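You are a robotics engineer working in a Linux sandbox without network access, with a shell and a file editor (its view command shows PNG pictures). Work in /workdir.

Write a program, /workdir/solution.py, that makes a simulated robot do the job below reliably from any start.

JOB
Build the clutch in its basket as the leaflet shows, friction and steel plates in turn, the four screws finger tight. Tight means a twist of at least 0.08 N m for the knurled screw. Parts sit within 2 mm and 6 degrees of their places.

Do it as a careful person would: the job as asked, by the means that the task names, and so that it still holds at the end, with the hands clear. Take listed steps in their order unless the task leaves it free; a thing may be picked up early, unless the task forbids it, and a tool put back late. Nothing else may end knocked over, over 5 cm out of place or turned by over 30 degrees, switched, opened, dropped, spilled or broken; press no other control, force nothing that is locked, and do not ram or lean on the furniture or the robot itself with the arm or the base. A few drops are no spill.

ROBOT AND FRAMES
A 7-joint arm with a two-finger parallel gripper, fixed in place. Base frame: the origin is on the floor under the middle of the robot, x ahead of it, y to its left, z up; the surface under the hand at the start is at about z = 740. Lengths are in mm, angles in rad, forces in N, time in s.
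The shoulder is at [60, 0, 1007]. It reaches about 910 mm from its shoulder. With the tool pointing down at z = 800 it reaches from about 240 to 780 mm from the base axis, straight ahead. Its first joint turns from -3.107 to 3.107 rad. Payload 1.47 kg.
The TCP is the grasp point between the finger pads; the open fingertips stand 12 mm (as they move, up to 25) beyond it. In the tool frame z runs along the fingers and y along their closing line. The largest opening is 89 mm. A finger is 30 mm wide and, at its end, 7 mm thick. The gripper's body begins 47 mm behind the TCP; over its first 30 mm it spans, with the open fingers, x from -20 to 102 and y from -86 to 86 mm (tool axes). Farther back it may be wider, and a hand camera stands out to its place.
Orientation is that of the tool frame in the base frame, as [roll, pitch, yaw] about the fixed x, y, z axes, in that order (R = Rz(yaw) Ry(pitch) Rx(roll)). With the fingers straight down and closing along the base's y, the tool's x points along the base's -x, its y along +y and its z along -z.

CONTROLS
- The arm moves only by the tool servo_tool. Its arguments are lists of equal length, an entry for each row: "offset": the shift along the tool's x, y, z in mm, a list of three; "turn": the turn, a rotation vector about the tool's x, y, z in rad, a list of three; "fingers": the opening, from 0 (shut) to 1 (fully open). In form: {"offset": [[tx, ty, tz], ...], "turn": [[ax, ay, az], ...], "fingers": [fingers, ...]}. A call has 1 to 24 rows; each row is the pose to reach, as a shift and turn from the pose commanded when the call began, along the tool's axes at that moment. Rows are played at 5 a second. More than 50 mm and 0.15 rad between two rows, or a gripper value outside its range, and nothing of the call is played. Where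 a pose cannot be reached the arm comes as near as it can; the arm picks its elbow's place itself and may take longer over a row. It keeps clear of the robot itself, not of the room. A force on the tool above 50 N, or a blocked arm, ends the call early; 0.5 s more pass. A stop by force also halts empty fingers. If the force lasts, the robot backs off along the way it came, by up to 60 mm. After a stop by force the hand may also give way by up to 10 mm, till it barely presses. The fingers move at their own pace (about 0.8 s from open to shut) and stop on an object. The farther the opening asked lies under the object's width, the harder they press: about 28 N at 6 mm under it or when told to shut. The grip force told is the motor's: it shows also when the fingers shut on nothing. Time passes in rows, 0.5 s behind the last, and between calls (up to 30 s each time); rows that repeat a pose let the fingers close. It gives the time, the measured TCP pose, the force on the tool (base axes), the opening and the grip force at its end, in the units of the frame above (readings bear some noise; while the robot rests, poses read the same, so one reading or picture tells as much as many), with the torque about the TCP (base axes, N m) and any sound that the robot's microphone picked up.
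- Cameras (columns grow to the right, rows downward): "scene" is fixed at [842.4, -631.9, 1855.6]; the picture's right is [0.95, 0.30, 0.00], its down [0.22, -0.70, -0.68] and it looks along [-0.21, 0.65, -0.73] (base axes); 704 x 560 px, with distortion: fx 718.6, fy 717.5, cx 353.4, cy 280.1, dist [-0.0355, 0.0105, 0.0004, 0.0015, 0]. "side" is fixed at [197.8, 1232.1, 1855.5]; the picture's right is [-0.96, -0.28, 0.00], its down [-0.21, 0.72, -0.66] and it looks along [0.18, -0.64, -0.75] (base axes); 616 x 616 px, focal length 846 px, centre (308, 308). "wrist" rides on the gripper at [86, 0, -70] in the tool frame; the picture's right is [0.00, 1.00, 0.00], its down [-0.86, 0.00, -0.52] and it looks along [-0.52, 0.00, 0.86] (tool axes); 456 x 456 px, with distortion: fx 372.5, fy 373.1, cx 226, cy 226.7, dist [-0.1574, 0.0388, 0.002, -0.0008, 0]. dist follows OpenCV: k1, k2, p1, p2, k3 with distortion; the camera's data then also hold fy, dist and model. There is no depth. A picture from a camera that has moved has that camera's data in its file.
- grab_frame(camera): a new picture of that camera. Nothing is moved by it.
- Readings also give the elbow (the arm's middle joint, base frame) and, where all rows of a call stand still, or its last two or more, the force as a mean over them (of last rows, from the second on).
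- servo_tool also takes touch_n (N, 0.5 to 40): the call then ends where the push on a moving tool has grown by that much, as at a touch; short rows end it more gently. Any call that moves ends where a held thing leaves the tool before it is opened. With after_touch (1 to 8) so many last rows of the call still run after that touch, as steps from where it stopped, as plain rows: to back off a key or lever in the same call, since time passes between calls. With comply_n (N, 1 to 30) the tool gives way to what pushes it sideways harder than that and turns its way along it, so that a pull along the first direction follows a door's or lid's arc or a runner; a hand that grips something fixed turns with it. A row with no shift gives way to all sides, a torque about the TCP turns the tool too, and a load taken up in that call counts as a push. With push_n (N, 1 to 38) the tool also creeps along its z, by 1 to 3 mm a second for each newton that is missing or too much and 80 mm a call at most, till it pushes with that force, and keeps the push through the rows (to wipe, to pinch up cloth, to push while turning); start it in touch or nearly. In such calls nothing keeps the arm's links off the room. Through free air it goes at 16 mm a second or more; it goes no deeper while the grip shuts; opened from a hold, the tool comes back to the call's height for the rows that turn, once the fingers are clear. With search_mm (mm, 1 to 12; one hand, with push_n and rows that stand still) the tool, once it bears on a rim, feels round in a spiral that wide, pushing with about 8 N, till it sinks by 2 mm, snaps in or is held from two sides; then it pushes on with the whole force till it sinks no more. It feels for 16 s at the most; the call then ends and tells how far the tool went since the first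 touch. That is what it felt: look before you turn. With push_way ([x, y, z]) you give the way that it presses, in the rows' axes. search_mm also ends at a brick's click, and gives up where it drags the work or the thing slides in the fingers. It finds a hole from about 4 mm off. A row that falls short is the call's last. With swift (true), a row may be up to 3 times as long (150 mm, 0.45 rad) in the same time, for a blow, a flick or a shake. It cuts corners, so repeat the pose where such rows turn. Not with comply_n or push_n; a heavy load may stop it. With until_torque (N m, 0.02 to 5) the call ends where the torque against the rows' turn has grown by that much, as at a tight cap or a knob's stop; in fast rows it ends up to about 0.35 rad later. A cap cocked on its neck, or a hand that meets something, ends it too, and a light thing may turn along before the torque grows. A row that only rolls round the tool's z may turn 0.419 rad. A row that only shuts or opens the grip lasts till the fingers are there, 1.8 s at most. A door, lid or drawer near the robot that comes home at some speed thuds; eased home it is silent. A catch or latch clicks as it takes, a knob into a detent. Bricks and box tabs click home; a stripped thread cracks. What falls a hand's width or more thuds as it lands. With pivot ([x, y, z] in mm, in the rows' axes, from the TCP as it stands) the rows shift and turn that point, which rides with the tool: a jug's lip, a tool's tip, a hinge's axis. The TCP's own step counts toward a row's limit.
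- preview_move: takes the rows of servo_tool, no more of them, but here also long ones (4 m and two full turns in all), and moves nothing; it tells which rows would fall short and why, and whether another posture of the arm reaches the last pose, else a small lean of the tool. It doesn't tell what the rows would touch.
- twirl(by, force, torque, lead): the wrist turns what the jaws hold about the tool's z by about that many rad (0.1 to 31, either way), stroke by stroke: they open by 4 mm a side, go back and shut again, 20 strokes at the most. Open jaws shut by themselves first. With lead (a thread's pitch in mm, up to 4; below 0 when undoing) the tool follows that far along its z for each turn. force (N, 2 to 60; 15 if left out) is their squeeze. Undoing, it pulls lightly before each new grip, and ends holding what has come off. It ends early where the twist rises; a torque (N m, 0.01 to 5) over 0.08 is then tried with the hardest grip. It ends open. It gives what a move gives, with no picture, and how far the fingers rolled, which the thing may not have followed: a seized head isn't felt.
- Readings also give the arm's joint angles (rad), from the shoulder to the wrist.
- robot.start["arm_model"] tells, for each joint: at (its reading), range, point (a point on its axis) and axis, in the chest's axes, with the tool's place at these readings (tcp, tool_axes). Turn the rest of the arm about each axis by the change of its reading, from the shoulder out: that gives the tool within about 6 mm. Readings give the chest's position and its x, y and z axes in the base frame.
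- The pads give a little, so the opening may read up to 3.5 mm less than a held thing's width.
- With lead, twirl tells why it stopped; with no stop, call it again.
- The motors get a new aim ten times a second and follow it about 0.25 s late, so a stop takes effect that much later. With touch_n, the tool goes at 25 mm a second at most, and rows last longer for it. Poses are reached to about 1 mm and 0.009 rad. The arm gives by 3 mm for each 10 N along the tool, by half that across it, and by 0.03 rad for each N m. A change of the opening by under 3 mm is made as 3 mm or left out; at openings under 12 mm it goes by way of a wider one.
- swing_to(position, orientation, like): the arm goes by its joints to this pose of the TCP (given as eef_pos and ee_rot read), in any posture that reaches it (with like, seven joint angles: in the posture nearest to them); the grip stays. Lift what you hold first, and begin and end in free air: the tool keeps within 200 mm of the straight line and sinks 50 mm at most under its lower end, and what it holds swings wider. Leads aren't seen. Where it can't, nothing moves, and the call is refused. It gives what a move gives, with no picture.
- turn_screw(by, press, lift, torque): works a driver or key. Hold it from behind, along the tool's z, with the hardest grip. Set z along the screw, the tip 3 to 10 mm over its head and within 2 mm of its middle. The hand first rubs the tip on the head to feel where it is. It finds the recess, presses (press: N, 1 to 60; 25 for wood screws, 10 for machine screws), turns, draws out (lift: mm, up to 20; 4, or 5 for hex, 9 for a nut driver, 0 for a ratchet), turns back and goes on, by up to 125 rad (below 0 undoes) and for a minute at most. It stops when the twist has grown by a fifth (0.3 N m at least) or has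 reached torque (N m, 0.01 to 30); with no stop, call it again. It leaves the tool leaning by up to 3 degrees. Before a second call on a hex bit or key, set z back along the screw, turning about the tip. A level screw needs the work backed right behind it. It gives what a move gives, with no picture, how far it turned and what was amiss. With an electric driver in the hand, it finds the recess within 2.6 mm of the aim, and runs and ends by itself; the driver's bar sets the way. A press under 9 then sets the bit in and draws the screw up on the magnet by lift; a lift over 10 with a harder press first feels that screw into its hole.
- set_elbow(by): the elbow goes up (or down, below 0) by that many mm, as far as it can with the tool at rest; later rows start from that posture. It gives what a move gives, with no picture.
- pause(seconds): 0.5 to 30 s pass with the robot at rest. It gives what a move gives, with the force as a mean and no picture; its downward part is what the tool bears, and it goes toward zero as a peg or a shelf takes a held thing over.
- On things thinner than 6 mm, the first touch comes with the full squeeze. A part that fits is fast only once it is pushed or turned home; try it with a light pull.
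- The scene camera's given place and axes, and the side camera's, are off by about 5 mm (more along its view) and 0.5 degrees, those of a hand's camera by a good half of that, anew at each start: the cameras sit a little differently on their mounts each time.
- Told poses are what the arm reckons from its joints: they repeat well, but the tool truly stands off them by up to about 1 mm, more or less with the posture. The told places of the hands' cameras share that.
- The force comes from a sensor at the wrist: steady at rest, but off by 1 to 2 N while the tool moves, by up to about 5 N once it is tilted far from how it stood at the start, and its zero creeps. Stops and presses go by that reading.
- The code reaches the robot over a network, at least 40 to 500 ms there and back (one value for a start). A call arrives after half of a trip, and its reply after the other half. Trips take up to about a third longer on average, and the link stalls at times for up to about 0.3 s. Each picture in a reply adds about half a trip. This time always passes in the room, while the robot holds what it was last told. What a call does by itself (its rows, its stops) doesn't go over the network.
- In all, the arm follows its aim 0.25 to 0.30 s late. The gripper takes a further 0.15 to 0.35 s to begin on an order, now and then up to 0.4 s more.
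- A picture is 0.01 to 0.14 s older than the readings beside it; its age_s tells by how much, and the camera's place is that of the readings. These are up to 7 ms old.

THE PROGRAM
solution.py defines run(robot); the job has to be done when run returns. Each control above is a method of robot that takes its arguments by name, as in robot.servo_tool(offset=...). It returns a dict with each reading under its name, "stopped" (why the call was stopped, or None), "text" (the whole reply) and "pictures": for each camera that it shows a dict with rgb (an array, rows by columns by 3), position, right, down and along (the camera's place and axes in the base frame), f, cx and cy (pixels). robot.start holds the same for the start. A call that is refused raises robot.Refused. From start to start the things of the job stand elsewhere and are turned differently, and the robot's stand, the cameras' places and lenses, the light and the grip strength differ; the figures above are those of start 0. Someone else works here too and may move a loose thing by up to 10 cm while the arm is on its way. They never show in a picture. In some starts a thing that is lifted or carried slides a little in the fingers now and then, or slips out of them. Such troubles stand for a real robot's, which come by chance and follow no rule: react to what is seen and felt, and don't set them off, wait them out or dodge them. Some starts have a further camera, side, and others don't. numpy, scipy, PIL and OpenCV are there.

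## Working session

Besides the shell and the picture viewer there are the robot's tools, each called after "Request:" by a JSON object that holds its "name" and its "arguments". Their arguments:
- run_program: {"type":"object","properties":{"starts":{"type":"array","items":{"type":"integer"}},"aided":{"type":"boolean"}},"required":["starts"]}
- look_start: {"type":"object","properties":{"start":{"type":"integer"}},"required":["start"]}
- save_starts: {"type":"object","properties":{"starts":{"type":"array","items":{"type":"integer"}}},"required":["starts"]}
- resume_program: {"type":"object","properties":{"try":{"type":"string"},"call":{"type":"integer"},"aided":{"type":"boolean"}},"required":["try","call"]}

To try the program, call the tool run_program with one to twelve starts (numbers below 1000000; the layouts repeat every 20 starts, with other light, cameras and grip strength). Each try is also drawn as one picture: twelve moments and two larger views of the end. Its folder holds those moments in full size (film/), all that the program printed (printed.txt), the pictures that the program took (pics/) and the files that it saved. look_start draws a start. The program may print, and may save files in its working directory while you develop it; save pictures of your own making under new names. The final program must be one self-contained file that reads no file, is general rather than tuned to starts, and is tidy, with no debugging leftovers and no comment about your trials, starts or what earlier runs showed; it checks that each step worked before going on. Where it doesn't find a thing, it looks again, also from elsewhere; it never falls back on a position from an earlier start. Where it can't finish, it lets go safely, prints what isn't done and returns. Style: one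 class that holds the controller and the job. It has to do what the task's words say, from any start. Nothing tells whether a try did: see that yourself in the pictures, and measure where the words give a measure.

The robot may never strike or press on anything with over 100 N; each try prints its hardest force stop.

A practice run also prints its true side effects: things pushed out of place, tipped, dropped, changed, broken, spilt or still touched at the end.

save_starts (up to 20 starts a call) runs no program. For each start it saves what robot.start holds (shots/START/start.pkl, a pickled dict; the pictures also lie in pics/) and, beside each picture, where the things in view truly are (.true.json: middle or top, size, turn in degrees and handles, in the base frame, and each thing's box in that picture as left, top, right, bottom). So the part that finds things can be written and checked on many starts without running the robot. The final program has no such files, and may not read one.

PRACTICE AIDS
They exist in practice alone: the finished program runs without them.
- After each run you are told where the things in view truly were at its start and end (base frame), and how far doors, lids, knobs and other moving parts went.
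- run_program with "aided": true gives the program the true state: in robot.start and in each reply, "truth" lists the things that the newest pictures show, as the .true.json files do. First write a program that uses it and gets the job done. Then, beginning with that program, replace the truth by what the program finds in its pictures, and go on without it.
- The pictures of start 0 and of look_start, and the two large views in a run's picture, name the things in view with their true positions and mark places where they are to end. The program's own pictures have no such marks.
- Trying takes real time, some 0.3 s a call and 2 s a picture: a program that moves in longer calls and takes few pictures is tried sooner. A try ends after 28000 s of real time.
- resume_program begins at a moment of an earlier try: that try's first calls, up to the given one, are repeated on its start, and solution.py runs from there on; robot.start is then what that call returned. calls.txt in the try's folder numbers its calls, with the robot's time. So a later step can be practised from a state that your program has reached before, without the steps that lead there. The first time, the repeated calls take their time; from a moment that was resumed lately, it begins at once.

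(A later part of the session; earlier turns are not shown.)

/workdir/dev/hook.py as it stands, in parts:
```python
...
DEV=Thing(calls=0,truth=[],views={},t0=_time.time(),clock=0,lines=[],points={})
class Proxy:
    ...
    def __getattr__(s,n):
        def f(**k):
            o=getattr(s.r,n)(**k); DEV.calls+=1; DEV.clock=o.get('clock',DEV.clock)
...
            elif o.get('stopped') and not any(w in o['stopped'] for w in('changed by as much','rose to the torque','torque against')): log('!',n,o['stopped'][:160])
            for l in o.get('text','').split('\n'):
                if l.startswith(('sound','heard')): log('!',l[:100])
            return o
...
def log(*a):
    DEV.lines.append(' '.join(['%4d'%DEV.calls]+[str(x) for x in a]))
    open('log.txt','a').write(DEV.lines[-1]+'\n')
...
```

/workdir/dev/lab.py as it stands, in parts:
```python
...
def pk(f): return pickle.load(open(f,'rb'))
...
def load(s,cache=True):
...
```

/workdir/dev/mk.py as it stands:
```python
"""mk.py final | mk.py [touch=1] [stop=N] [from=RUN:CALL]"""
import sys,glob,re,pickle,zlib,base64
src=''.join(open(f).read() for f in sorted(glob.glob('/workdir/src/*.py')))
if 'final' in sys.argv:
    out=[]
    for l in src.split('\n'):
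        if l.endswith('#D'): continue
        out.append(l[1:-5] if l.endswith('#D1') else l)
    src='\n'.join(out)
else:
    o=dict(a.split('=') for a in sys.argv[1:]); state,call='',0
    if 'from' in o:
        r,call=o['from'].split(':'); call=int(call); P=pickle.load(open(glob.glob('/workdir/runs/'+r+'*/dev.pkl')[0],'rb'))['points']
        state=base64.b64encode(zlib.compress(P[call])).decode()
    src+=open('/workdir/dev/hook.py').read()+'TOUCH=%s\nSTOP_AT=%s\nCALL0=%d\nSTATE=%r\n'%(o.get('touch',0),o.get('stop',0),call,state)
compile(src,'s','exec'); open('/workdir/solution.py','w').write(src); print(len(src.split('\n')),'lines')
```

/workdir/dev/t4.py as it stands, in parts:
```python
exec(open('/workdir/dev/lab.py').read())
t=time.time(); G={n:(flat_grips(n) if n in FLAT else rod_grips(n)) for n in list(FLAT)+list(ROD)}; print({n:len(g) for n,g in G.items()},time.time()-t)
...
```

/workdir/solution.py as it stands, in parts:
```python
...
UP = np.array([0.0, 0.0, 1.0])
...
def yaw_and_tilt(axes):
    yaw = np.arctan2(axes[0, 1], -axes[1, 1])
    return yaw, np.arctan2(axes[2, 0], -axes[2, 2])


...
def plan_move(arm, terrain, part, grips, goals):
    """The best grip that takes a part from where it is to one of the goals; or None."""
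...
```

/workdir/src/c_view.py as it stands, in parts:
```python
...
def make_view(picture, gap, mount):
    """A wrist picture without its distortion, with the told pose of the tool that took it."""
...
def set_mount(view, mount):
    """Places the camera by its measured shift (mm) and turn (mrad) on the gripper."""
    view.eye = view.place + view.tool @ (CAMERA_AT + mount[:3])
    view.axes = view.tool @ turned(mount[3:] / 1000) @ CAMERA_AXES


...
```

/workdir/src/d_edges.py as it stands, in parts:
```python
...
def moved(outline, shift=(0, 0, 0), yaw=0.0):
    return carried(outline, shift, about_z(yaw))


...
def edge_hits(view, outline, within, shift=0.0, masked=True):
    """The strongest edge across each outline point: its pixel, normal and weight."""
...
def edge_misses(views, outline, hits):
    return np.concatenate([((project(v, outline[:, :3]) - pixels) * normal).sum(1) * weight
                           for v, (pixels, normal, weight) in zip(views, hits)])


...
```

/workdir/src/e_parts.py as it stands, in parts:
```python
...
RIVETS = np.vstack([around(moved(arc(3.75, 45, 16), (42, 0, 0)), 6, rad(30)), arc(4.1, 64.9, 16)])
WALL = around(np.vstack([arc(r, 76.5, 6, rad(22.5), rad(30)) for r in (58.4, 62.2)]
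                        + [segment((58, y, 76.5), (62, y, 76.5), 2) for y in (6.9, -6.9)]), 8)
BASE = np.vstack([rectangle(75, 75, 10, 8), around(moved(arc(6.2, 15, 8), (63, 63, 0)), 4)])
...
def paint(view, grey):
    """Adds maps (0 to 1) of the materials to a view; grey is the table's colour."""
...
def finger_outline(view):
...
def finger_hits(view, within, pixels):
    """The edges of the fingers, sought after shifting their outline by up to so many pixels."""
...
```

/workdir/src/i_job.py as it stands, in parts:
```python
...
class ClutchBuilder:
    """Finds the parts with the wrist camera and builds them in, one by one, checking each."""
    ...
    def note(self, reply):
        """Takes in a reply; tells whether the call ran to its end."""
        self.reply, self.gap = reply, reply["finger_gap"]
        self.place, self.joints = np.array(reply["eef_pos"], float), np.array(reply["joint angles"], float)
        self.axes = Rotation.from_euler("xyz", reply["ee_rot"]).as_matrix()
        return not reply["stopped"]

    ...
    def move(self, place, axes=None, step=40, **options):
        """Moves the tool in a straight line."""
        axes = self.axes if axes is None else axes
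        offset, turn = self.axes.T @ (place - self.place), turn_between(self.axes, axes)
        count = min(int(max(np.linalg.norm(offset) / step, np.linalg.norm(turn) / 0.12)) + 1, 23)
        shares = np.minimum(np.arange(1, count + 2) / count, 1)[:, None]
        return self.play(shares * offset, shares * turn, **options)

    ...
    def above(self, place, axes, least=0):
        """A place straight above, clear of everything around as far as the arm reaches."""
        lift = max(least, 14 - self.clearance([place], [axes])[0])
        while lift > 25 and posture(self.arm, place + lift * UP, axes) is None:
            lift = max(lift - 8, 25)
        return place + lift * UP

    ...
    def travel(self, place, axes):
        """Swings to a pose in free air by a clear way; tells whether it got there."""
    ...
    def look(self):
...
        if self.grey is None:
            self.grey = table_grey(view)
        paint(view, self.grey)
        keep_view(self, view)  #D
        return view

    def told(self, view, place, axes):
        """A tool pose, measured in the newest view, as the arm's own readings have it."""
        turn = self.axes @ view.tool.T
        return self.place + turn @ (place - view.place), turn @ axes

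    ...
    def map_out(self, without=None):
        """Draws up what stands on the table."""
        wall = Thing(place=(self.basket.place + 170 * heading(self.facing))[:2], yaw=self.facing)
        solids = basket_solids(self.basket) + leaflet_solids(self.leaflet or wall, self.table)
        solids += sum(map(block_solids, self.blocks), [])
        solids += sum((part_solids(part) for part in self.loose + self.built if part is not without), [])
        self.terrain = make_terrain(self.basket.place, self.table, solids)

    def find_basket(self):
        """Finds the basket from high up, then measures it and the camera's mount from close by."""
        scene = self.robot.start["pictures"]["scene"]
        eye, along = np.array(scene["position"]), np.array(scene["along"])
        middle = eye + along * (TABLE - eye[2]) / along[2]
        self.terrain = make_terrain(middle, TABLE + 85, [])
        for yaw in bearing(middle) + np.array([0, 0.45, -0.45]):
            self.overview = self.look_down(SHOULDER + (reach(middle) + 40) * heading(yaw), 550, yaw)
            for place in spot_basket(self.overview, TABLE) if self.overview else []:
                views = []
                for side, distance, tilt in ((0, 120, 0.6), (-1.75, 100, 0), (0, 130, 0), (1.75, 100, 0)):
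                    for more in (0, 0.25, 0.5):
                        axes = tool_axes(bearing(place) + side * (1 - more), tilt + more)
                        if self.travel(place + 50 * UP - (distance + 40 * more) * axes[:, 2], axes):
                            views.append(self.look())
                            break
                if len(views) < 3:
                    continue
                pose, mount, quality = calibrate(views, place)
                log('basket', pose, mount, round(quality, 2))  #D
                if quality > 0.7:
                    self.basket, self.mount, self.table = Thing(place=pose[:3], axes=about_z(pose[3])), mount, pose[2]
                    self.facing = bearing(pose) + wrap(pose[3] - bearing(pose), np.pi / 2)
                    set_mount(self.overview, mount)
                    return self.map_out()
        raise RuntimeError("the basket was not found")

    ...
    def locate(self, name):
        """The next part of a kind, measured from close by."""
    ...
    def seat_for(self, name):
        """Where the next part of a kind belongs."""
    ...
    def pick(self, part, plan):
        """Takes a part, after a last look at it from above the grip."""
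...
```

Request:
{"name": "run_program", "arguments": {"starts": [20,21], "aided": true}}

```text
start 20: the program ran to its end; ended at 697 s after 387 calls; force stops 0; side effects: none; picture: runs/021_start20/film.png
truly, at the start (base frame, mm): thrust washer middle [503.0, 457.0, 758.0], turned -45.0 degrees; clutch hub middle [473.0, 243.0, 761.0], turned -142.0 degrees; friction plate middle [184.0, 523.0, 757.0], turned -25.0 degrees; steel plate middle [694.0, 108.0, 757.0], turned -46.0 degrees; friction plate middle [283.0, 416.0, 757.0], turned -21.0 degrees; steel plate middle [795.0, 2.0, 757.0], turned -39.0 degrees; friction plate middle [299.0, 629.0, 757.0], turned -17.0 degrees; steel plate middle [908.0, 110.0, 757.0], turned -32.0 degrees; friction plate middle [397.0, 521.0, 757.0], turned -13.0 degrees; push pin middle [726.0, 386.0, 763.0], turned -107.0 degrees; thrust bearing middle [719.0, 317.0, 769.0], turned -45.0 degrees; pressure plate middle [807.0, 216.0, 761.0], turned -41.0 degrees; clutch spring middle [449.0, 345.0, 755.0], turned 54.0 degrees; clutch spring middle [562.0, 434.0, 765.0], turned 96.0 degrees; clutch spring middle [520.0, 292.0, 751.0], turned 139.0 degrees; clutch spring middle [360.0, 268.0, 755.0], turned 86.0 degrees
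truly, at the end (base frame, mm): thrust washer middle [587.0, 360.0, 786.0], turned -150.0 degrees; clutch hub middle [587.0, 360.0, 809.0], turned -135.0 degrees; friction plate middle [184.0, 525.0, 757.0], turned -25.0 degrees; steel plate middle [694.0, 108.0, 757.0], turned -46.0 degrees; friction plate middle [283.0, 417.0, 757.0], turned -21.0 degrees; steel plate middle [795.0, 2.0, 757.0], turned -39.0 degrees; friction plate middle [298.0, 629.0, 757.0], turned -17.0 degrees; steel plate middle [908.0, 110.0, 757.0], turned -32.0 degrees; friction plate middle [397.0, 521.0, 757.0], turned -13.0 degrees; push pin middle [726.0, 386.0, 763.0], turned -107.0 degrees; thrust bearing middle [719.0, 317.0, 769.0], turned -45.0 degrees; pressure plate middle [807.0, 216.0, 761.0], turned -41.0 degrees; clutch spring middle [449.0, 345.0, 755.0], turned 54.0 degrees; clutch spring middle [562.0, 434.0, 765.0], turned 96.0 degrees; clutch spring middle [521.0, 291.0, 749.0], turned 141.0 degrees; clutch spring middle [360.0, 268.0, 755.0], turned 86.0 degrees
Not finished: the friction plate could not be built in. Not built in: friction plate, steel plate, friction plate, steel plate, friction plate, steel plate, friction plate, pin, bearing, pressure plate, spring, spring, spring, spring, screw, screw, screw, screw.
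calls 387 clock 697.0 real 696 built 2 surveys 2

start 21: the program ran to its end; ended at 584 s after 382 calls; force stops 0; side effects: none; picture: runs/021_start21/film.png
truly, at the start (base frame, mm): thrust washer middle [467.0, 351.0, 758.0], turned -45.0 degrees; clutch hub middle [428.0, 120.0, 761.0], turned -54.0 degrees; friction plate middle [147.0, 394.0, 757.0], turned -22.0 degrees; steel plate middle [604.0, -19.0, 757.0], turned -45.0 degrees; friction plate middle [250.0, 290.0, 757.0], turned -18.0 degrees; steel plate middle [707.0, -121.0, 757.0], turned -38.0 degrees; friction plate middle [257.0, 504.0, 757.0], turned -14.0 degrees; steel plate middle [817.0, -10.0, 757.0], turned -31.0 degrees; friction plate middle [361.0, 401.0, 757.0], turned -10.0 degrees; push pin middle [554.0, -113.0, 763.0], turned -59.0 degrees; thrust bearing middle [662.0, 188.0, 769.0], turned -46.0 degrees; pressure plate middle [713.0, 92.0, 761.0], turned -40.0 degrees; clutch spring middle [412.0, 243.0, 755.0], turned 151.0 degrees; clutch spring middle [345.0, 168.0, 749.0], turned 39.0 degrees; clutch spring middle [564.0, 175.0, 765.0], turned -99.0 degrees; clutch spring middle [650.0, 366.0, 755.0], turned 142.0 degrees
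truly, at the end (base frame, mm): thrust washer middle [551.0, 254.0, 786.0], turned 30.0 degrees; clutch hub middle [551.0, 254.0, 809.0], turned -45.0 degrees; friction plate middle [147.0, 395.0, 757.0], turned -22.0 degrees; steel plate middle [604.0, -19.0, 757.0], turned -45.0 degrees; friction plate middle [251.0, 291.0, 757.0], turned -18.0 degrees; steel plate middle [552.0, 254.0, 796.0], turned 15.0 degrees; friction plate middle [552.0, 255.0, 793.0], turned -90.0 degrees; steel plate middle [817.0, -10.0, 757.0], turned -31.0 degrees; friction plate middle [361.0, 401.0, 757.0], turned -10.0 degrees; push pin middle [554.0, -113.0, 763.0], turned -59.0 degrees; thrust bearing middle [662.0, 188.0, 769.0], turned -46.0 degrees; pressure plate middle [713.0, 92.0, 761.0], turned -40.0 degrees; clutch spring middle [409.0, 213.0, 755.0], turned 149.0 degrees; clutch spring middle [345.0, 168.0, 749.0], turned 39.0 degrees; clutch spring middle [564.0, 175.0, 765.0], turned -99.0 degrees; clutch spring middle [650.0, 366.0, 755.0], turned 142.0 degrees
Not finished: dev stop. Not built in: friction plate, steel plate, friction plate, steel plate, friction plate, pin, bearing, pressure plate, spring, spring, spring, spring, screw, screw, screw, screw.
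calls 381 clock 584.3 real 625 built 4 surveys 1
```

```bash
cd /workdir; cut -c1-420 runs/021_start20/log.txt | head -90
```

```text
  10 basket [587.88 360.08 738.01   0.79] [-6.18 -1.79  5.85 -5.07 -0.47 -0.16] 0.97
  13    reg [-0.28 -0.25 -0.37] 0.01 0.67
  15 touch 2.0 [0.  0.2 2.4] 0.2 3.2
  16 touch 1.3 [ 0.1 -0.4  1.6] 0.2 3.2
  17 touch 0.6 [ 0.3 -0.2  1.6] 2.1 3.2
  18 touch -0.1 [0.1 0.1 1.6] 5.6 2.8
  40 survey 10 4 namespace(place=array([560.71, 656.8 ]), yaw=1.116689107362324) [('washe', 0.96), ('hub', 0.67), ('frict', 0.82), ('frict', 0.8), ('frict', 0.77), ('frict', 0.75), ('steel', 0.8), ('steel', 0.8), ('steel', 0.77), ('beari', 0.98), ('press', 0.93)] 
  lumps [('steel', array([728., 388., 753.]), 1.0), ('steel', array([360., 268., 753.]), 0.99), ('steel', array([449., 345., 753.]), 0.99), ('steel', array([523., 294., 745.]), 0.99), ('steel', array([153., 384., 745.]), 0.76), ('steel', array([245., 298., 745.]), 0.75), ('steel', array([562., 435., 753.]), 0.73), ('steel', array([279., 266., 745.]), 0.64), ('steel', array([367., 169., 745.]), 0.64), ('brass', array(
  42 route 3
  45 route 4
  49 fit pin [727.1 386.  760.7] [0. 0. 1.] 0.79 | true-est [-1.1  0.   2.3] tilt 0
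  55 fit spring [360.4 267.5 753. ] [0. 0. 1.] 0.74 | true-est [-0.4  0.5  2. ] tilt 0
  61 fit spring [449.3 344.4 751.5] [0. 0. 1.] 0.79 | true-est [-0.3  0.6  3.5] tilt 0
  61 route 3
  64 route 3
  67 route 4
  71 fit spring [520.4 291.2 749.6] [ 0.69  0.71 -0.14] 0.77 | true-est [-0.4  0.8  1.4] tilt 81
  77 fit spring [148.7 377.6 752.5] [ 0.17 -0.48  0.86] -0.49 
  83 fit spring [249.3 286.7 750.1] [ 0.27 -0.6   0.75] -0.38 
  85 route 3
  90 fit spring [563.3 433.8 762.5] [0. 0. 1.] 0.7 | true-est [-1.3  0.2  2.5] tilt 0
  96 fit screw [542.9  80.9 749.1] [ 0.  0. -1.] 0.67 
  98 route 3
 101 route 3
 104 fit screw [707.8 442.8 749. ] [ 0.  0. -1.] 0.67 
 110 fit screw [367.  209.3 749. ] [ 0.  0. -1.] 0.7 
 112 route 3
 117 fit screw [511.4 378.7 757.5] [-0.95 -0.31 -0.09] 0.65 
 117 == washer 0 clock 252 real 249
 119 route 3
 122 fit washer [503.8 457.1 756.8] [-0. -0.  1.] 0.96 | true-est [-0.8 -0.1  1.2] tilt 0
 122    plan final grip 0.00 w37.8 [ 0.   0.  21.5] | pick yaw 88 tilt 0 lift 0.0 m 0.84 | put yaw -4 tilt 0 lift 4.5 m 0.86
 122 route 3
 126    last look [-0.29 -0.1  -0.  ] 0.92
 135    picked -0.5 38.0 37.8 [0.4, 0.8, -0.5] 
 137 route 4
 141    hold [ 0.28 -0.04 -0.1 ] [ 0.3  1.1 -0.8] 0.87 38.0
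 141    held washer [589.3 359.3 820.6] [-0.01 -0.02  1.  ] 0.87 | true-est [-0.3  0.7  1.4] tilt 1
 141    reg [-0.59 -0.31 -0.48] -0.01 0.64
 146    put 0.0 [-0.24 -0.41  0.01] [0.3, 0.5, -1.1] 
 153    reg [-0.2  -0.03 -0.77] -0.05 0.7
 153    reg [ 0.3   0.18 -0.16] -0.04 0.67
 153    inspect [-0.06 -0.48  0.21] [0.  0.  0.3] 0.8 left at [-1.55 -0.21  5.54]
 153    seat washer [587.8 359.6 784.7] [0. 0. 1.] 0.8 | true-est [-0.8  0.4  1.3] tilt 0
 153 == hub 1 clock 310 real 317
 193 survey 18 4 namespace(place=array([560.71, 656.8 ]), yaw=1.116689107362324) [('hub', 0.68), ('frict', 0.79), ('frict', 0.78), ('frict', 0.75), ('frict', 0.75), ('steel', 0.79), ('steel', 0.78), ('steel', 0.75), ('beari', 0.97), ('press', 0.92), ('pin', 0.79), ('sprin', 0.79), ('sprin', 0.77), ('sprin', 0.74), ('sprin', 0.7), ('screw', 0.67), ('screw', 0.7), ('screw', 0.65), ('screw', 0.67)] 
  lumps [('steel', array([954., 341., 753.]), 0.6), ('steel', array([549., 306., 779.]), 0.45), ('steel', array([889., 308., 745.]), 0.44), ('steel', array([955., 365., 745.]), 0.42)]
 197 fit hub [457.7 231.8 758.7] [-0.  0.  1.] 0.74 | true-est [-0.7  0.2  2.3] tilt 0
 197    plan final grip 0.00 w63.6 [ 0.  0. 48.] | pick yaw -45 tilt 0 lift 0.0 m 0.97 | put yaw -34 tilt 0 lift 0.0 m 0.98
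 200    last look [-0.25  0.08 -0.02] 0.74
 209    picked -0.8 64.0 63.6 [0.7, 0.0, -1.3] 
 211 route 3
 214    hold [-0.75  0.07 -0.07] [-0.1 -0.2 -0.1] 0.63 64.0
 214    held hub [589.1 359.6 845. ] [0. 0. 1.] 0.63 | true-est [-0.1  0.4  3. ] tilt 0
 214    reg [-0.6   0.03 -0.76] -0.02 0.6
 218    put 0.2 [-0.42 -0.2   0.15] [1.1, 0.6, -3.6] 
 225    reg [-0.42 -0.08 -0.73] -0.01 0.79
 225    reg [-0.02  0.19 -0.82] 0.04 0.73
 225    inspect [ 0.01 -0.26  0.02] [-0.  -0.   0.2] 0.77 left at [-2.93 -0.21  0.18]
 225    seat hub [587.9 359.8 807. ] [-0.  0.  1.] 0.77 | true-est [-0.9  0.2  2. ] tilt 0
 225 == friction plate 2 clock 439 real 450
 229 fit friction plate [283.8 415.  755.1] [-0.01  0.    1.  ] 0.86 | true-est [-0.8  1.   1.9] tilt 0
 229    plan final grip 0.00 w73.2 [ 0.   0.  13.9] | pick yaw 70 tilt 0 lift 0.0 m 0.95 | put yaw 28 tilt 0 lift 27.0 m 0.17
 232    last look [ 0.01 -0.03 -0.02] 0.84
 239    picked 2.3 66.8 73.18279646811061 [0.6, 0.2, 1.5] 
 241 == friction plate 2 clock 469 real 473
 245 fit friction plate [184.7 522.6 754.9] [-0.  0.  1.] 0.89 | true-est [-0.7  0.4  2.1] tilt 0
 245    plan final grip 0.00 w73.2 [ 0.   0.  13.9] | pick yaw 60 tilt 0 lift 0.0 m 0.96 | put yaw -7 tilt 0 lift 27.0 m 0.19
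 248    last look [ 0.43 -0.16 -0.  ] 0.89
 252    picked 2.4 67.2 73.18279646811061 [0.6, -0.1, 2.5] 
 254 == friction plate 2 clock 490 real 495
 258 fit friction plate [398.2 520.8 755.5] [0. 0. 1.] 0.83 | true-est [-1.2  0.2  1.5] tilt 0
 258    plan final grip 0.00 w73.2 [ 0.   0.  13.9] | pick yaw 74 tilt 0 lift 0.0 m 0.95 | put yaw 19 tilt 0 lift 27.0 m 0.18
 261    last look [ 0.22 -0.26 -0.02] 0.84
 269    picked 1.9 67.2 73.18279646811061 [0.2, -0.4, 2.1] 
 271 == friction plate 2 clock 517 real 521
 275 fit friction plate [299.8 627.6 755. ] [ 0.01 -0.01  1.  ] 0.79 | true-est [-0.8  1.4  2. ] tilt 0
 275    plan final grip 0.00 w73.2 [ 0.   0.  13.9] | pick yaw 66 tilt 1 lift 0.0 m 0.95 | put yaw 28 tilt 0 lift 27.0 m 0.17
 278    last look [-0.14  0.18  0.  ] 0.86
 287    picked 2.1 66.8 73.18279646811061 [0.6, -0.1, 1.6] 
 289 == friction plate 2 clock 544 real 550
 293 fit friction plate [184.7 522.6 755.3] [0. 0. 1.] 0.85 | true-est [-0.7  1.4  1.7] tilt 0
 293    plan final grip 0.00 w73.2 [ 0.   0.  13.9] | pick yaw 60 tilt 0 lift 0.0 m 0.96 | put yaw -7 tilt 0 lift 27.0 m 0.19
 296    last look [ 0.25 -0.15 -0.02] 0.85
 303    picked 1.8 66.8 73.18279646811061 [-0.3, 0.9, 2.3] 
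 305 == friction plate 2 clock 569 real 575
 309 fit friction plate [283.6 415.8 755.2] [ 0.01 -0.    1.  ] 0.82 | true-est [-0.6  1.2  1.8] tilt 0
 309    plan final grip 0.00 w73.2 [ 0.   0.  13.9] | pick yaw 70 tilt 1 lift 0.0 m 0.95 | put yaw 28 tilt 0 lift 27.0 m 0.17
 312    last look [-0.08 -0.03 -0.01] 0.85
 322    picked 2.0 66.8 73.18279646811061 [0.5, 1.4, 1.8] 
```

```bash
cd /workdir; cut -c1-420 runs/021_start21/log.txt
```

```text
  10 basket [551.17 254.29 739.52   0.79] [ 0.98 -1.19 -0.82  6.05 -2.   -4.05] 0.96
  13    reg [-0.69 -0.42 -1.25] 0.07 0.67
  17 touch 2.0 [-0.1  0.7  1.8] 0.0 3.1
  18 touch 1.3 [ 0.5 -0.7  2. ] 0.0 3.1
  19 touch 0.6 [ 0.5 -0.   2. ] 2.9 3.1
  20 touch -0.1 [0.4 0.1 2. ] 6.6 3.1
  42 survey 10 4 namespace(place=array([595.81, 529.2 ]), yaw=0.7337884068208512) [('washe', 0.96), ('hub', 0.69), ('frict', 0.81), ('frict', 0.8), ('frict', 0.76), ('frict', 0.76), ('steel', 0.81), ('steel', 0.8), ('steel', 0.77), ('beari', 0.97), ('press', 0.93)] 
  lumps [('steel', array([650., 367., 755.]), 1.0), ('steel', array([342., 169., 747.]), 0.99), ('steel', array([ 555., -112.,  755.]), 0.99), ('steel', array([412., 242., 747.]), 0.99), ('steel', array([565., 174., 771.]), 0.81), ('steel', array([189., 206., 781.]), 0.76), ('steel', array([317.,  91., 781.]), 0.69), ('steel', array([229., 176., 781.]), 0.66), ('steel', array([107., 277., 747.]), 0.56), ('brass', arr
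  48 fit spring [649.4 365.6 753.4] [0. 0. 1.] 0.85 | true-est [0.6 0.4 1.6] tilt 0
  48 route 4
  56 fit spring [343.9 168.  748. ] [ 0.64 -0.77  0.  ] 0.88 | true-est [1.1 0.  1. ] tilt 90
  62 fit pin [ 553.3 -113.1  761.8] [0. 0. 1.] 0.72 | true-est [0.7 0.1 1.2] tilt 0
  68 fit spring [412.5 230.9 769.3] [ 0.05  0.92 -0.38] -0.04 | true-est [ -3.5 -17.9 -14.3] tilt 0
  74 fit spring [564.2 174.6 764.2] [0. 0. 1.] 0.68 | true-est [-0.2  0.4  0.8] tilt 0
  76 REFUSED it found no way there; nothing moved
  78 fit pin [188.6 197.2 760.3] [-0.07  0.9  -0.43] 0.13 
  84 fit spring [310.3  87.9 762.3] [-0.17  0.18  0.97] -0.43 
  90 fit spring [219.4 165.2 790. ] [ 0.78  0.6  -0.17] -0.38 
  96 fit spring [ 97.2 265.5 767.1] [ 0.38 -0.37  0.85] -0.26 
  98 route 3
 101 route 4
 105 fit screw [688.7 274.3 750.3] [ 0.  0. -1.] 0.68 
 111 fit screw [595.6 338.5 749.6] [ 0.  0. -1.] 0.67 
 117 fit screw [783.8 217.5 749.8] [ 0.  0. -1.] 0.71 
 119 route 3
 122 route 4
 126 fit screw [482.  174.5 750.1] [ 0.  0. -1.] 0.73 
 126 == washer 0 clock 234 real 250
 130 fit washer [466.8 351.1 757.8] [-0.01  0.01  1.  ] 0.92 | true-est [ 0.2 -0.1  0.2] tilt 0
 130    plan final grip 0.00 w37.8 [ 0.   0.  21.5] | pick yaw -82 tilt 1 lift 0.0 m 0.84 | put yaw 2 tilt 0 lift 4.5 m 0.86
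 133    last look [ 0.02 -0.09 -0.  ] 0.95
 142    picked -0.2 37.5 37.8 [-0.3, 0.3, 0.0] 
 144 route 4
 148    hold [ 0.61 -0.19 -0.01] [-1.3 -0.5  4.4] 0.92 37.5
 148    held washer [551.7 254.6 822. ] [-0.01  0.02  1.  ] 0.92 | true-est [0.3 0.4 1. ] tilt 1
 148    reg [-0.64 -0.22 -1.21] 0.06 0.67
 154    put 1.0 [0.35 0.34 0.96] [0.9, 1.5, -0.9] stopped in row 6: the force on the tool changed by as much a
 161    reg [-0.78 -0.11 -1.4 ] 0.01 0.7
 161    reg [ 0.95  0.49 -1.3 ] -0.05 0.69
 161    inspect [-0.37  0.01  0.07] [-0.  -0.  -0.2] 0.77 left at [-0.2   0.56  5.26]
 161    seat washer [550.8 254.3 786.1] [-0.  0.  1.] 0.77 | true-est [ 0.2 -0.3 -0.1] tilt 0
 161 == hub 1 clock 284 real 312
 165 fit hub [428.2 120.4 760.7] [-0. -0.  1.] 0.71 | true-est [-0.2 -0.4  0.3] tilt 0
 165    plan final grip 0.00 w63.6 [ 0.  0. 48.] | pick yaw -26 tilt 0 lift 0.0 m 0.98 | put yaw -27 tilt 0 lift 0.0 m 0.98
 168    last look [-0.03 -0.23 -0.04] 0.65
 176    picked 0.4 63.9 63.6 [0.6, 0.4, 0.1] 
 178 route 3
 181    hold [-1.13 -0.12  1.85] [ 0.3 -0.5 -0. ] 0.7 63.9
 181    held hub [550.3 254.  844.5] [ 0.01 -0.01  1.  ] 0.7 | true-est [1.7 0.  1.5] tilt 1
 181    reg [-0.89  0.07 -1.27] -0.02 0.69
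 188    put 0.6 [-0.1  -0.37  0.58] [0.3, 0.7, -2.4] 
 195    reg [-0.6   0.15 -1.32] -0.01 0.73
 195    reg [ 1.31 -0.02 -0.93] -0.06 0.78
 195    inspect [-0.12 -0.46 -0.06] [-0.  -0.  -0.6] 0.77 left at [-1.4   0.32  0.05]
 195    seat hub [551.  253.8 808.5] [-0. -0.  1.] 0.77 | true-est [-0.   0.2  0.5] tilt 0
 195 == friction plate 2 clock 331 real 357
 199 fit friction plate [249.9 290.  756.3] [-0. -0.  1.] 0.84 | true-est [0.1 0.  0.7] tilt 0
 199    plan final grip 0.00 w73.2 [ 0.   0.  13.9] | pick yaw 77 tilt 0 lift 0.0 m 0.95 | put yaw 35 tilt 0 lift 27.0 m 0.17
 202    last look [ 0.32 -0.35 -0.02] 0.83
 212    picked 1.6 66.7 73.18279646811061 [0.0, 0.4, 0.1] stopped in row 2: the force on the tool changed by as much a
 214 == friction plate 2 clock 361 real 388
 218 fit friction plate [146.7 393.1 756.1] [ 0. -0.  1.] 0.85 | true-est [0.3 0.9 0.9] tilt 0
 218    plan final grip 0.00 w73.2 [ 0.   0.  13.9] | pick yaw 62 tilt 0 lift 0.0 m 0.96 | put yaw 0 tilt 0 lift 27.0 m 0.19
 221    last look [ 0.07 -0.48 -0.02] 0.87
 228    picked 2.2 66.7 73.18279646811061 [0.3, 0.5, 0.2] stopped in row 3: the force on the tool changed by as much a
 230 == friction plate 2 clock 384 real 414
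 234 fit friction plate [256.9 503.2 756.1] [ 0.01 -0.01  1.  ] 0.76 | true-est [0.1 0.8 0.9] tilt 0
 234    plan final grip 0.00 w73.2 [ 0.   0.  13.9] | pick yaw 69 tilt 1 lift 0.0 m 0.95 | put yaw 35 tilt 0 lift 27.0 m 0.17
 237    last look [ 0.32 -0.28 -0.  ] 0.82
 243    picked 1.9 66.7 73.18279646811061 [0.4, 1.3, 2.8] 
 245 == friction plate 2 clock 405 real 436
 249 fit friction plate [360.6 400.2 756.2] [ 0.01 -0.    1.  ] 0.78 | true-est [0.4 0.8 0.8] tilt 0
 249    plan final grip 0.00 w73.2 [ 0.   0.  13.9] | pick yaw 80 tilt 1 lift 0.0 m 0.94 | put yaw 26 tilt 0 lift 27.0 m 0.17
 252    last look [-0.44 -0.06 -0.01] 0.85
 260    picked 2.0 67.3 73.18279646811061 [0.3, 1.4, 2.2] 
 262 == friction plate 2 clock 426 real 453
 266 fit friction plate [146.5 393.6 756. ] [ 0. -0.  1.] 0.87 | true-est [0.5 0.4 1. ] tilt 0
 266    plan final grip 0.00 w73.2 [ 0.   0.  13.9] | pick yaw 61 tilt 0 lift 0.0 m 0.96 | put yaw 0 tilt 0 lift 27.0 m 0.19
 269    last look [ 0.47 -0.44 -0.02] 0.85
 279    picked 2.0 66.7 73.18279646811061 [-0.4, 0.6, 0.4] stopped in row 3: the force on the tool changed by as much a
 281 == friction plate 2 clock 453 real 476
 285 fit friction plate [250.3 290.1 756. ] [ 0.01 -0.01  1.  ] 0.81 | true-est [0.7 0.9 1. ] tilt 0
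 285    plan final grip 0.00 w73.2 [ 0.   0.  13.9] | pick yaw 77 tilt 1 lift 0.0 m 0.95 | put yaw 35 tilt 0 lift 27.0 m 0.17
 288    last look [-0.12  0.1  -0.01] 0.84
 296    picked 1.7 66.7 73.18279646811061 [-0.6, -0.2, 2.8] 
 298 == friction plate 2 clock 474 real 499
 302 fit friction plate [359.8 400.1 756.2] [0. 0. 1.] 0.82 | true-est [ 1.2 -0.1  0.8] tilt 0
 302    plan final grip 0.00 w73.2 [ 0.   0.  13.9] | pick yaw 80 tilt 0 lift 0.0 m 0.94 | put yaw 26 tilt 0 lift 27.0 m 0.17
 305    last look [ 0.28 -0.33 -0.02] 0.79
 310    picked 1.6 66.7 73.18279646811061 [0.1, 0.3, 3.0] 
 312 == friction plate 2 clock 492 real 517
 316 fit friction plate [255.9 504.6 756.1] [-0.    0.01  1.  ] 0.72 | true-est [ 1.1 -0.6  0.9] tilt 0
 316    plan final grip 0.00 w73.2 [ 0.   0.  13.9] | pick yaw 61 tilt 0 lift 0.0 m 0.86 | put yaw 26 tilt 0 lift 27.0 m 0.17
 319    last look [ 0.75 -1.05 -0.02] 0.76
 326    picked 1.3 77.5 73.18279646811061 [0.1, 0.2, -0.4] 
 328 route 3
 331    hold [ 0.68 -0.75 -0.32] [-0.   0.2  0.1] 0.72 77.5
 331    held friction plate [550.9 253.5 847.5] [-0. -0.  1.] 0.72 | true-est [1.1 1.5 2.5] tilt 0
 331    reg [-0.78 -0.71 -1.55] 0.05 0.33
 338    put -0.4 [-0.14 -0.43 -0.37] [0.0, 0.4, -0.5] 
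 345    reg [-0.55 -0.44 -1.96] 0.06 0.74
 345    reg [ 0.49  1.07 -0.93] 0.0 0.74
 345    inspect [ 0.02  0.05 -0.19] [-0.   0.   0.2] 0.51 left at [-0.81 -0.12 25.89]
 345    seat friction plate [551.2 254.3 792.8] [0. 0. 1.] 0.51 | true-est [-0.2  0.7  1.2] tilt 0
 345 == steel plate 3 clock 535 real 568
 349 fit steel plate [ 707.6 -121.2  756.4] [0. 0. 1.] 0.83 | true-est [-0.6  0.2  0.6] tilt 0
 349    plan final grip 0.00 w73.2 [ 0.   0.  13.7] | pick yaw -27 tilt 0 lift 0.0 m 0.88 | put yaw -12 tilt 0 lift 23.7 m 0.18
 352    last look [-0.58 -0.54 -0.04] 0.77
 361    picked 0.2 78.1 73.2 [-0.3, 0.4, -0.5] 
 363 route 3
 366    hold [ 0.16 -0.08  0.01] [-0.2 -1.3 -0.2] 0.76 78.1
 366    held steel plate [549.9 253.9 846.2] [0.02 0.01 1.  ] 0.76 | true-est [1.1 1.1 1.8] tilt 1
 366    reg [-0.89  0.18 -1.12] -0.09 0.42
 374    put -0.3 [ 0.01  0.15 -0.29] [-0.5, 0.1, -0.5] 
 381    reg [-0.63 -0.31 -1.47] -0.01 0.72
 381    reg [ 0.64  0.71 -1.36] 0.01 0.76
 381    inspect [ 0.19  0.23 -0.29] [ 0.  -0.   0.3] 0.45 left at [-0.66 -0.17 23.38]
 381    seat steel plate [551.2 254.1 795.2] [ 0. -0.  1.] 0.45 | true-est [ 0.8 -0.1  0.8] tilt 0
 381 == friction plate 4 clock 584 real 624
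```

```bash
cd /workdir; cat >> dev/lab.py <<'E'

import json
from PIL import Image
class Run:
    def __init__(s,name):
        s.dir=glob.glob('/workdir/runs/'+name+'*')[0]; D=pk(s.dir+'/dev.pkl'); s.meta=D['views']; s.points=D['points']; s.off=0
    def pic(s,n):
        f='%s/pics/%03d_wrist'%(s.dir,n); return dict(json.load(open(f+'.json')),rgb=np.array(Image.open(f+'.png').convert('RGB')))
    def view(s,n,mount=None):
        m=s.meta[n]; v=make_view(s.pic(n),m['gap'],m['mount'] if mount is None else mount); paint(v,m['grey']); v.n=n; return v
    def state(s,n=None):
        k=max(c for c in s.points if n is None or c<=n); return Thing(**pickle.loads(s.points[k]))
    def by(s,who): return [n for n,m in s.meta.items() if who in m['who']]
E
cat > /tmp/q.py <<'E'
exec(open('/workdir/dev/lab.py').read())
def refit(views,pose,mount,outline,fz=None,wf=0,freef=True,wz=3):
    f0=[v.pinhole[0,0] for v in views]; st=np.r_[pose,mount,0.]; first=st.copy(); fingers=[finger_outline(v) for v in views]
    def setv(s):
        for v,f in zip(views,f0): set_mount(v,s[4:10]); v.pinhole=v.pinhole.copy(); v.pinhole[0,0]=v.pinhole[1,1]=f*(1+s[10]/100)
    for within in (2,1.5,1.5):
        setv(st); placed=moved(outline,st[:3],st[3]); hits=[edge_hits(v,placed,within) for v in views]; tips=[finger_hits(v,2,0) for v in views]
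        def m(s):
            setv(s); return np.concatenate([edge_misses(views,moved(outline,s[:3],s[3]),hits),s[4:10]*[.2,.2,.2,.1,.1,.1],[s[10]*(0.1 if freef else 1e3)],[0 if fz is None else (s[2]-fz)*30]]+[wf*edge_misses([v],f,[t]) for v,f,t in zip(views,fingers,tips)])
        r=least_squares(m,st,loss='soft_l1',f_scale=.4,x_scale='jac',max_nfev=20); st=r.x
    setv(np.r_[st[:10],0]); return st,r.cost
whole=np.vstack([RIVETS,WALL,BASE])
for name,touch in (('021_start20',739.25),('021_start21',740.3)):
    R=Run(name); S=R.state(); ns=R.by('find_basket'); V=[R.view(n,S.mount) for n in ns]; pose=np.r_[S.basket.place,np.arctan2(S.basket.axes[1,0],S.basket.axes[0,0])]
    print(name,ns,pose,S.mount,'bias',[ (v.place-R.meta[v.n]['told']).round(1) for v in V],V[0].pinhole[0,0])
    for on,ol in (('riv',RIVETS),('whole',whole),('wall',WALL)):
      for vs in (V[1:],V):
        for fz,wf,ff in ((None,2,False),(None,0,False),(None,0,True),(None,2,True),(touch,0,True),(touch,2,True)):
            if vs is V and not ff: continue
            st,c=refit(vs,pose,S.mount,ol,fz,wf,ff); print('  ',on,len(vs),fz,wf,ff,st[2].round(2),st[4:],round(c,1))
E
python3 /tmp/q.py
```

```text
Traceback (most recent call last):
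  File "/tmp/q.py", line 14, in <module>
    R=Run(name); S=R.state(); ns=R.by('find_basket'); V=[R.view(n,S.mount) for n in ns]; pose=np.r_[S.basket.place,np.arctan2(S.basket.axes[1,0],S.basket.axes[0,0])]
                                                         ~~~~~~^^^^^^^^^^^
  File "<string>", line 57, in view
  File "<string>", line 55, in pic
FileNotFoundError: [Errno 2] No such file or directory: '/workdir/runs/021_start20/pics/004_wrist.json'
```

```bash
cd /workdir; ls runs/021_start20/pics | tr '\n' ' ' | cut -c1-1200; echo; ls runs/021_start20; head -12 runs/021_start20/calls.txt; ls runs/020_start20/pics | wc -l
```

```text
000_scene.json 000_scene.png 000_side.json 000_side.png 000_wrist.json 000_wrist.png 002_wrist.json 002_wrist.png 005_wrist.json 005_wrist.png 007_wrist.json 007_wrist.png 010_wrist.json 010_wrist.png 012_wrist.json 012_wrist.png 016_wrist.json 016_wrist.png 028_wrist.json 028_wrist.png 030_wrist.json 030_wrist.png 033_wrist.json 033_wrist.png 035_wrist.json 035_wrist.png 037_wrist.json 037_wrist.png 040_wrist.json 040_wrist.png 042_wrist.json 042_wrist.png 045_wrist.json 045_wrist.png 047_wrist.json 047_wrist.png 050_wrist.json 050_wrist.png 053_wrist.json 053_wrist.png 056_wrist.json 056_wrist.png 061_wrist.json 061_wrist.png 064_wrist.json 064_wrist.png 066_wrist.json 066_wrist.png 069_wrist.json 069_wrist.png 072_wrist.json 072_wrist.png 074_wrist.json 074_wrist.png 077_wrist.json 077_wrist.png 081_wrist.json 081_wrist.png 084_wrist.json 084_wrist.png 089_wrist.json 089_wrist.png 092_wrist.json 092_wrist.png 094_wrist.json 094_wrist.png 097_wrist.json 097_wrist.png 099_wrist.json 099_wrist.png 102_wrist.json 102_wrist.png 104_wrist.json 104_wrist.png 107_wrist.json 107_wrist.png 110_wrist.json 110_wrist.png 112_wrist.json 112_wrist.png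 115_wrist.json 115_wrist.png 117_wrist.jso

calls.txt
dev.pkl
film
film.png
log.txt
pics
printed.txt
solution.py
1 3.3 s swing_to
2 3.6 s grab_frame
3 6.2 s swing_to
4 6.5 s grab_frame
5 9.8 s swing_to
6 10.2 s grab_frame
7 13.5 s swing_to
8 13.9 s grab_frame
9 17.1 s swing_to
10 17.5 s grab_frame
11 21.3 s swing_to
12 23.5 s servo_tool
94
```

```bash
cd /workdir; python3 - <<'E'
def sub(f,a,b,n=1):
    s=open(f).read(); assert a in s,(f,a); open(f,'w').write(s.replace(a,b,n))
sub('dev/lab.py',"s.off=0\n","s.files=dict(zip(sorted(s.meta,reverse=True),sorted([f[:-5] for f in glob.glob(s.dir+'/pics/*_wrist.json')],key=lambda f:-int(f.split('/')[-1].split('_')[0]))))\n")
sub('dev/lab.py',"f='%s/pics/%03d_wrist'%(s.dir,n); return","f=s.files[n]; return")
sub('dev/hook.py',"o=getattr(s.r,n)(**k); DEV.calls+=1;","DEV.calls+=1; o=getattr(s.r,n)(**k)\n            if VERBOSE and n!='grab_frame': log('      >',n[:5],len(k.get('offset',[])),np.round(k['offset'][-1],1) if 'offset' in k else '',o['eef_pos'],o['wrist_force'],o['finger_gap'],(o['stopped'] or '')[:50])\n           ")
sub('dev/mk.py',"'TOUCH=%s\\n","'VERBOSE=%s\\nTOUCH=%s\\n"); sub('dev/mk.py',"%(o.get('touch',0)","%(o.get('v',0),o.get('touch',0)")
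E
grep -n -A3 'DEV.calls+=1' dev/hook.py | cut -c1-150; python3 /tmp/q.py
```

```text
9:            DEV.calls+=1; o=getattr(s.r,n)(**k)
10-            if VERBOSE and n!='grab_frame': log('      >',n[:5],len(k.get('offset',[])),np.round(k['offset'][-1],1) if 'offset' in k else '',o['eef
11-            DEV.clock=o.get('clock',DEV.clock)
12-            if n=='grab_frame': DEV.truth=o.get('truth') or []
021_start20 [2, 4, 6, 8, 10] [587.88 360.08 738.01   0.79] [-6.18 -1.79  5.85 -5.07 -0.47 -0.16] bias [array([ 1.2, -0. ,  0.2]), array([ 1.5, -0.2,  0.3]), array([ 1.5, -1.1, -0.7]), array([ 1.4, -0.1, -0.5]), array([ 0.7,  0.1, -0.2])] 372.5
   riv 4 None 2 False 738.01 [-6.18 -1.8   5.85 -5.07 -0.48 -0.16 -0.  ] 41.5
   riv 4 None 0 False 738.25 [-5.75 -1.99  5.36 -6.25 -1.79  0.14  0.  ] 11.9
   riv 4 None 0 True 738.24 [-5.54 -2.01  4.97 -6.3  -1.64  0.07  0.24] 11.8
   riv 4 None 2 True 738.3 [-6.57 -1.79  6.8  -5.05 -2.1  -0.21 -0.9 ] 34.5
   riv 4 739.25 0 True 738.52 [-5.86 -2.03  5.22 -6.35 -1.54 -0.11 -0.09] 21.9
   riv 4 739.25 2 True 738.53 [-6.63 -1.79  7.06 -5.08 -2.98 -0.24 -1.13] 44.2
   riv 5 None 0 True 738.25 [-5.65 -1.91  6.13 -5.85 -4.24  0.2  -0.33] 19.2
   riv 5 None 2 True 738.49 [-6.6  -1.86  7.06 -5.32 -3.22 -0.69 -1.11] 52.1
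   riv 5 739.25 0 True 738.53 [-5.82 -1.92  6.08 -5.87 -3.98  0.05 -0.48] 29.2
   riv 5 739.25 2 True 738.65 [-6.64 -1.87  7.21 -5.35 -3.66 -0.72 -1.24] 60.1
   whole 4 None 2 False 737.8 [-6.16 -1.81  5.78 -5.13 -0.11 -0.26 -0.  ] 182.6
   whole 4 None 0 False 738.33 [-5.71 -2.01  5.13 -7.62 -1.73  2.87 -0.  ] 135.3
   whole 4 None 0 True 738.35 [-5.93 -2.01  5.65 -7.67 -2.15  2.97 -0.32] 132.6
   whole 4 None 2 True 738.29 [-6.64 -1.84  6.97 -5.28 -2.33 -0.53 -1.09] 154.1
   whole 4 739.25 0 True 738.5 [-5.98 -2.04  5.57 -7.78 -2.04  2.91 -0.37] 140.3
   whole 4 739.25 2 True 738.41 [-6.7  -1.85  7.14 -5.29 -2.79 -0.54 -1.25] 166.9
   whole 5 None 0 True 738.35 [-5.35 -1.91  5.23 -6.93 -3.63  2.7   0.02] 158.6
   whole 5 None 2 True 738.37 [-6.55 -1.9   6.97 -5.47 -3.07 -0.88 -1.05] 202.1
   whole 5 739.25 0 True 738.5 [-5.36 -1.91  5.08 -7.05 -3.49  2.92  0.02] 166.6
   whole 5 739.25 2 True 738.44 [-6.58 -1.91  7.04 -5.49 -3.24 -0.91 -1.12] 211.1
   wall 4 None 2 False 737.83 [-6.13 -1.76  5.86 -4.87 -0.86 -0.01 -0.  ] 112.1
   wall 4 None 0 False 738.6 [-5.56 -2.15  4.89 -6.95 -2.51 -0.18 -0.  ] 74.1
   wall 4 None 0 True 738.68 [-5.96 -2.13  5.6  -7.03 -2.73  0.19 -0.52] 73.1
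   wall 4 None 2 True 738.55 [-6.86 -1.75  7.51 -4.78 -3.32 -0.05 -1.63] 100.6
   wall 4 739.25 0 True 739.2 [-6.64 -2.12  6.1  -7.37 -2.    0.95 -1.31] 73.2
   wall 4 739.25 2 True 738.85 [-7.02 -1.76  8.   -4.8  -4.48 -0.12 -2.1 ] 104.6
   wall 5 None 0 True 738.55 [-5.39 -1.88  4.96 -6.64 -3.4   2.5   0.06] 80.3
   wall 5 None 2 True 738.41 [-6.59 -1.88  7.08 -5.4  -3.45 -0.76 -1.13] 116.4
   wall 5 739.25 0 True 739.06 [-5.46 -1.91  4.5  -6.74 -2.9   2.43 -0.07] 83.4
   wall 5 739.25 2 True 738.58 [-6.69 -1.89  7.32 -5.44 -3.79 -0.86 -1.37] 128.0
021_start21 [2, 4, 6, 8, 10] [551.17 254.29 739.52   0.79] [ 0.98 -1.19 -0.82  6.05 -2.   -4.05] bias [array([ 0.1, -0.6, -0.1]), array([ 0.2, -0.3,  0. ]), array([-0.2, -1.2, -0.2]), array([-0. , -0.8, -0.5]), array([-0.6, -0.5,  0.2])] 372.5
   riv 4 None 2 False 739.52 [ 0.98 -1.21 -0.83  6.03 -2.   -4.21 -0.  ] 51.4
   riv 4 None 0 False 740.24 [ 1.63 -1.07 -2.45  4.07 -2.56  1.57 -0.  ] 11.1
   riv 4 None 0 True 740.26 [ 1.17 -1.09 -1.53  4.03 -2.96  1.49 -0.51] 11.1
   riv 4 None 2 True 740.15 [ 0.12 -1.2   1.29  6.17 -5.47 -4.18 -1.88] 26.5
   riv 4 740.3 0 True 740.3 [ 1.13 -1.1  -1.5   3.96 -2.94  1.48 -0.56] 11.1
   riv 4 740.3 2 True 740.29 [ 0.08 -1.2   1.46  6.16 -6.   -4.21 -2.02] 26.6
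   riv 5 None 0 True 740.26 [ 0.94 -1.28 -1.64  4.73 -1.79 -2.15 -0.53] 17.1
   riv 5 None 2 True 739.98 [ 0.23 -1.09  0.86  6.63 -4.32 -3.56 -1.53] 42.0
   riv 5 740.3 0 True 740.3 [ 0.91 -1.28 -1.62  4.73 -1.75 -2.07 -0.56] 16.9
   riv 5 740.3 2 True 740.15 [ 0.19 -1.08  1.02  6.69 -4.8  -3.51 -1.66] 44.8
   whole 4 None 2 False 739.01 [ 0.9  -1.19 -1.04  6.17 -0.23 -4.14 -0.  ] 209.4
   whole 4 None 0 False 740.22 [ 1.85 -1.02 -2.5   4.07 -3.5   2.28 -0.  ] 125.5
   whole 4 None 0 True 740.24 [ 1.33 -1.03 -1.32  3.87 -4.31  2.59 -0.68] 125.3
   whole 4 None 2 True 740.03 [-0.04 -1.22  1.53  6.08 -5.33 -4.33 -2.17] 143.0
   whole 4 740.3 0 True 740.29 [ 1.32 -1.05 -1.36  3.82 -4.31  2.51 -0.7 ] 125.3
   whole 4 740.3 2 True 740.15 [-0.1  -1.23  1.71  6.08 -5.79 -4.36 -2.32] 147.8
   whole 5 None 0 True 740.2 [ 1.62 -1.51 -2.64  5.06 -2.16 -5.36  0.03] 150.9
   whole 5 None 2 True 739.78 [ 0.22 -1.05  0.82  6.71 -4.01 -3.29 -1.55] 196.0
   whole 5 740.3 0 True 740.29 [ 1.59 -1.5  -2.7   5.09 -2.1  -5.38  0.01] 149.0
   whole 5 740.3 2 True 739.87 [ 0.18 -1.05  0.92  6.74 -4.23 -3.26 -1.64] 202.8
   wall 4 None 2 False 738.97 [ 0.9  -1.16 -0.96  6.33 -0.63 -3.94 -0.  ] 106.6
   wall 4 None 0 False 740.35 [ 1.66 -1.22 -2.77  4.04 -2.16  0.22 -0.  ] 74.4
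   wall 4 None 0 True 740.48 [ 1.02 -1.27 -1.68  3.67 -2.39  0.38 -0.78] 73.2
   wall 4 None 2 True 740.06 [-0.28 -1.22  1.77  6.12 -4.57 -4.31 -2.48] 96.3
   wall 4 740.3 0 True 740.3 [ 1.25 -1.27 -1.78  3.74 -2.81  0.25 -0.57] 74.2
   wall 4 740.3 2 True 740.29 [-0.43 -1.23  2.18  6.04 -5.37 -4.37 -2.85] 97.6
   wall 5 None 0 True 740.35 [ 1.59 -1.54 -2.96  4.39 -1.37 -4.18  0.07] 81.7
   wall 5 None 2 True 739.74 [ 0.2  -1.01  0.86  7.1  -3.96 -3.15 -1.58] 115.0
   wall 5 740.3 0 True 740.3 [ 1.63 -1.54 -2.93  4.54 -1.53 -4.57  0.1 ] 81.5
   wall 5 740.3 2 True 739.94 [ 0.09 -0.97  1.15  7.3  -4.52 -2.92 -1.84] 119.9
```

```bash
cd /workdir; python3 - <<'E'
def sub(f,a,b,n=1):
    s=open(f).read(); assert a in s,(f,a); open(f,'w').write(s.replace(a,b,n))
f='src/i_job.py'
sub(f,'''        view = make_view(self.robot.grab_frame(camera="wrist")["pictures"]["wrist"], self.gap, self.mount)
''','''        self.note(self.robot.grab_frame(camera="wrist"))
        view = make_view(self.reply["pictures"]["wrist"], self.gap, self.mount)
''')
E
python3 dev/mk.py v=1 from=021_start20:225; cat >> solution.py <<'E'
def install(self,name):
    part, seat = self.locate(name), self.seat_for(name); self.map_out(without=part)
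    plan = plan_move(self.arm, self.terrain, part, self.grips[name], [seat]); self.map_out()
    grip, place, axes = plan.grip, plan.pick.place, plan.pick.axes
    self.travel(self.above(place, axes, 50), axes); self.grip(grip.free)
    for i in range(3): v=self.look(); log(self.place,v.place,self.reply.get('wrist_force'),self.reply['pictures']['wrist']['age_s'])
    p,a=self.told(v,place,axes); log('target',p,part.place,np.degrees(yaw_and_tilt(a)),[(b.place,np.degrees(np.arctan2(b.axes[1,0],b.axes[0,0]))) for b in self.blocks])
    for k in (10,7,5,4,3,2,1,0): self.move(p+k*UP,a)
    self.look(); self.grip(72); self.move(p,a); self.grip(grip.hold); self.look()
    self.move(p+30*UP); self.move(p+[80,80,60]); self.look()
    raise RuntimeError
ClutchBuilder.install=install
E
```

```text
1708 lines
```

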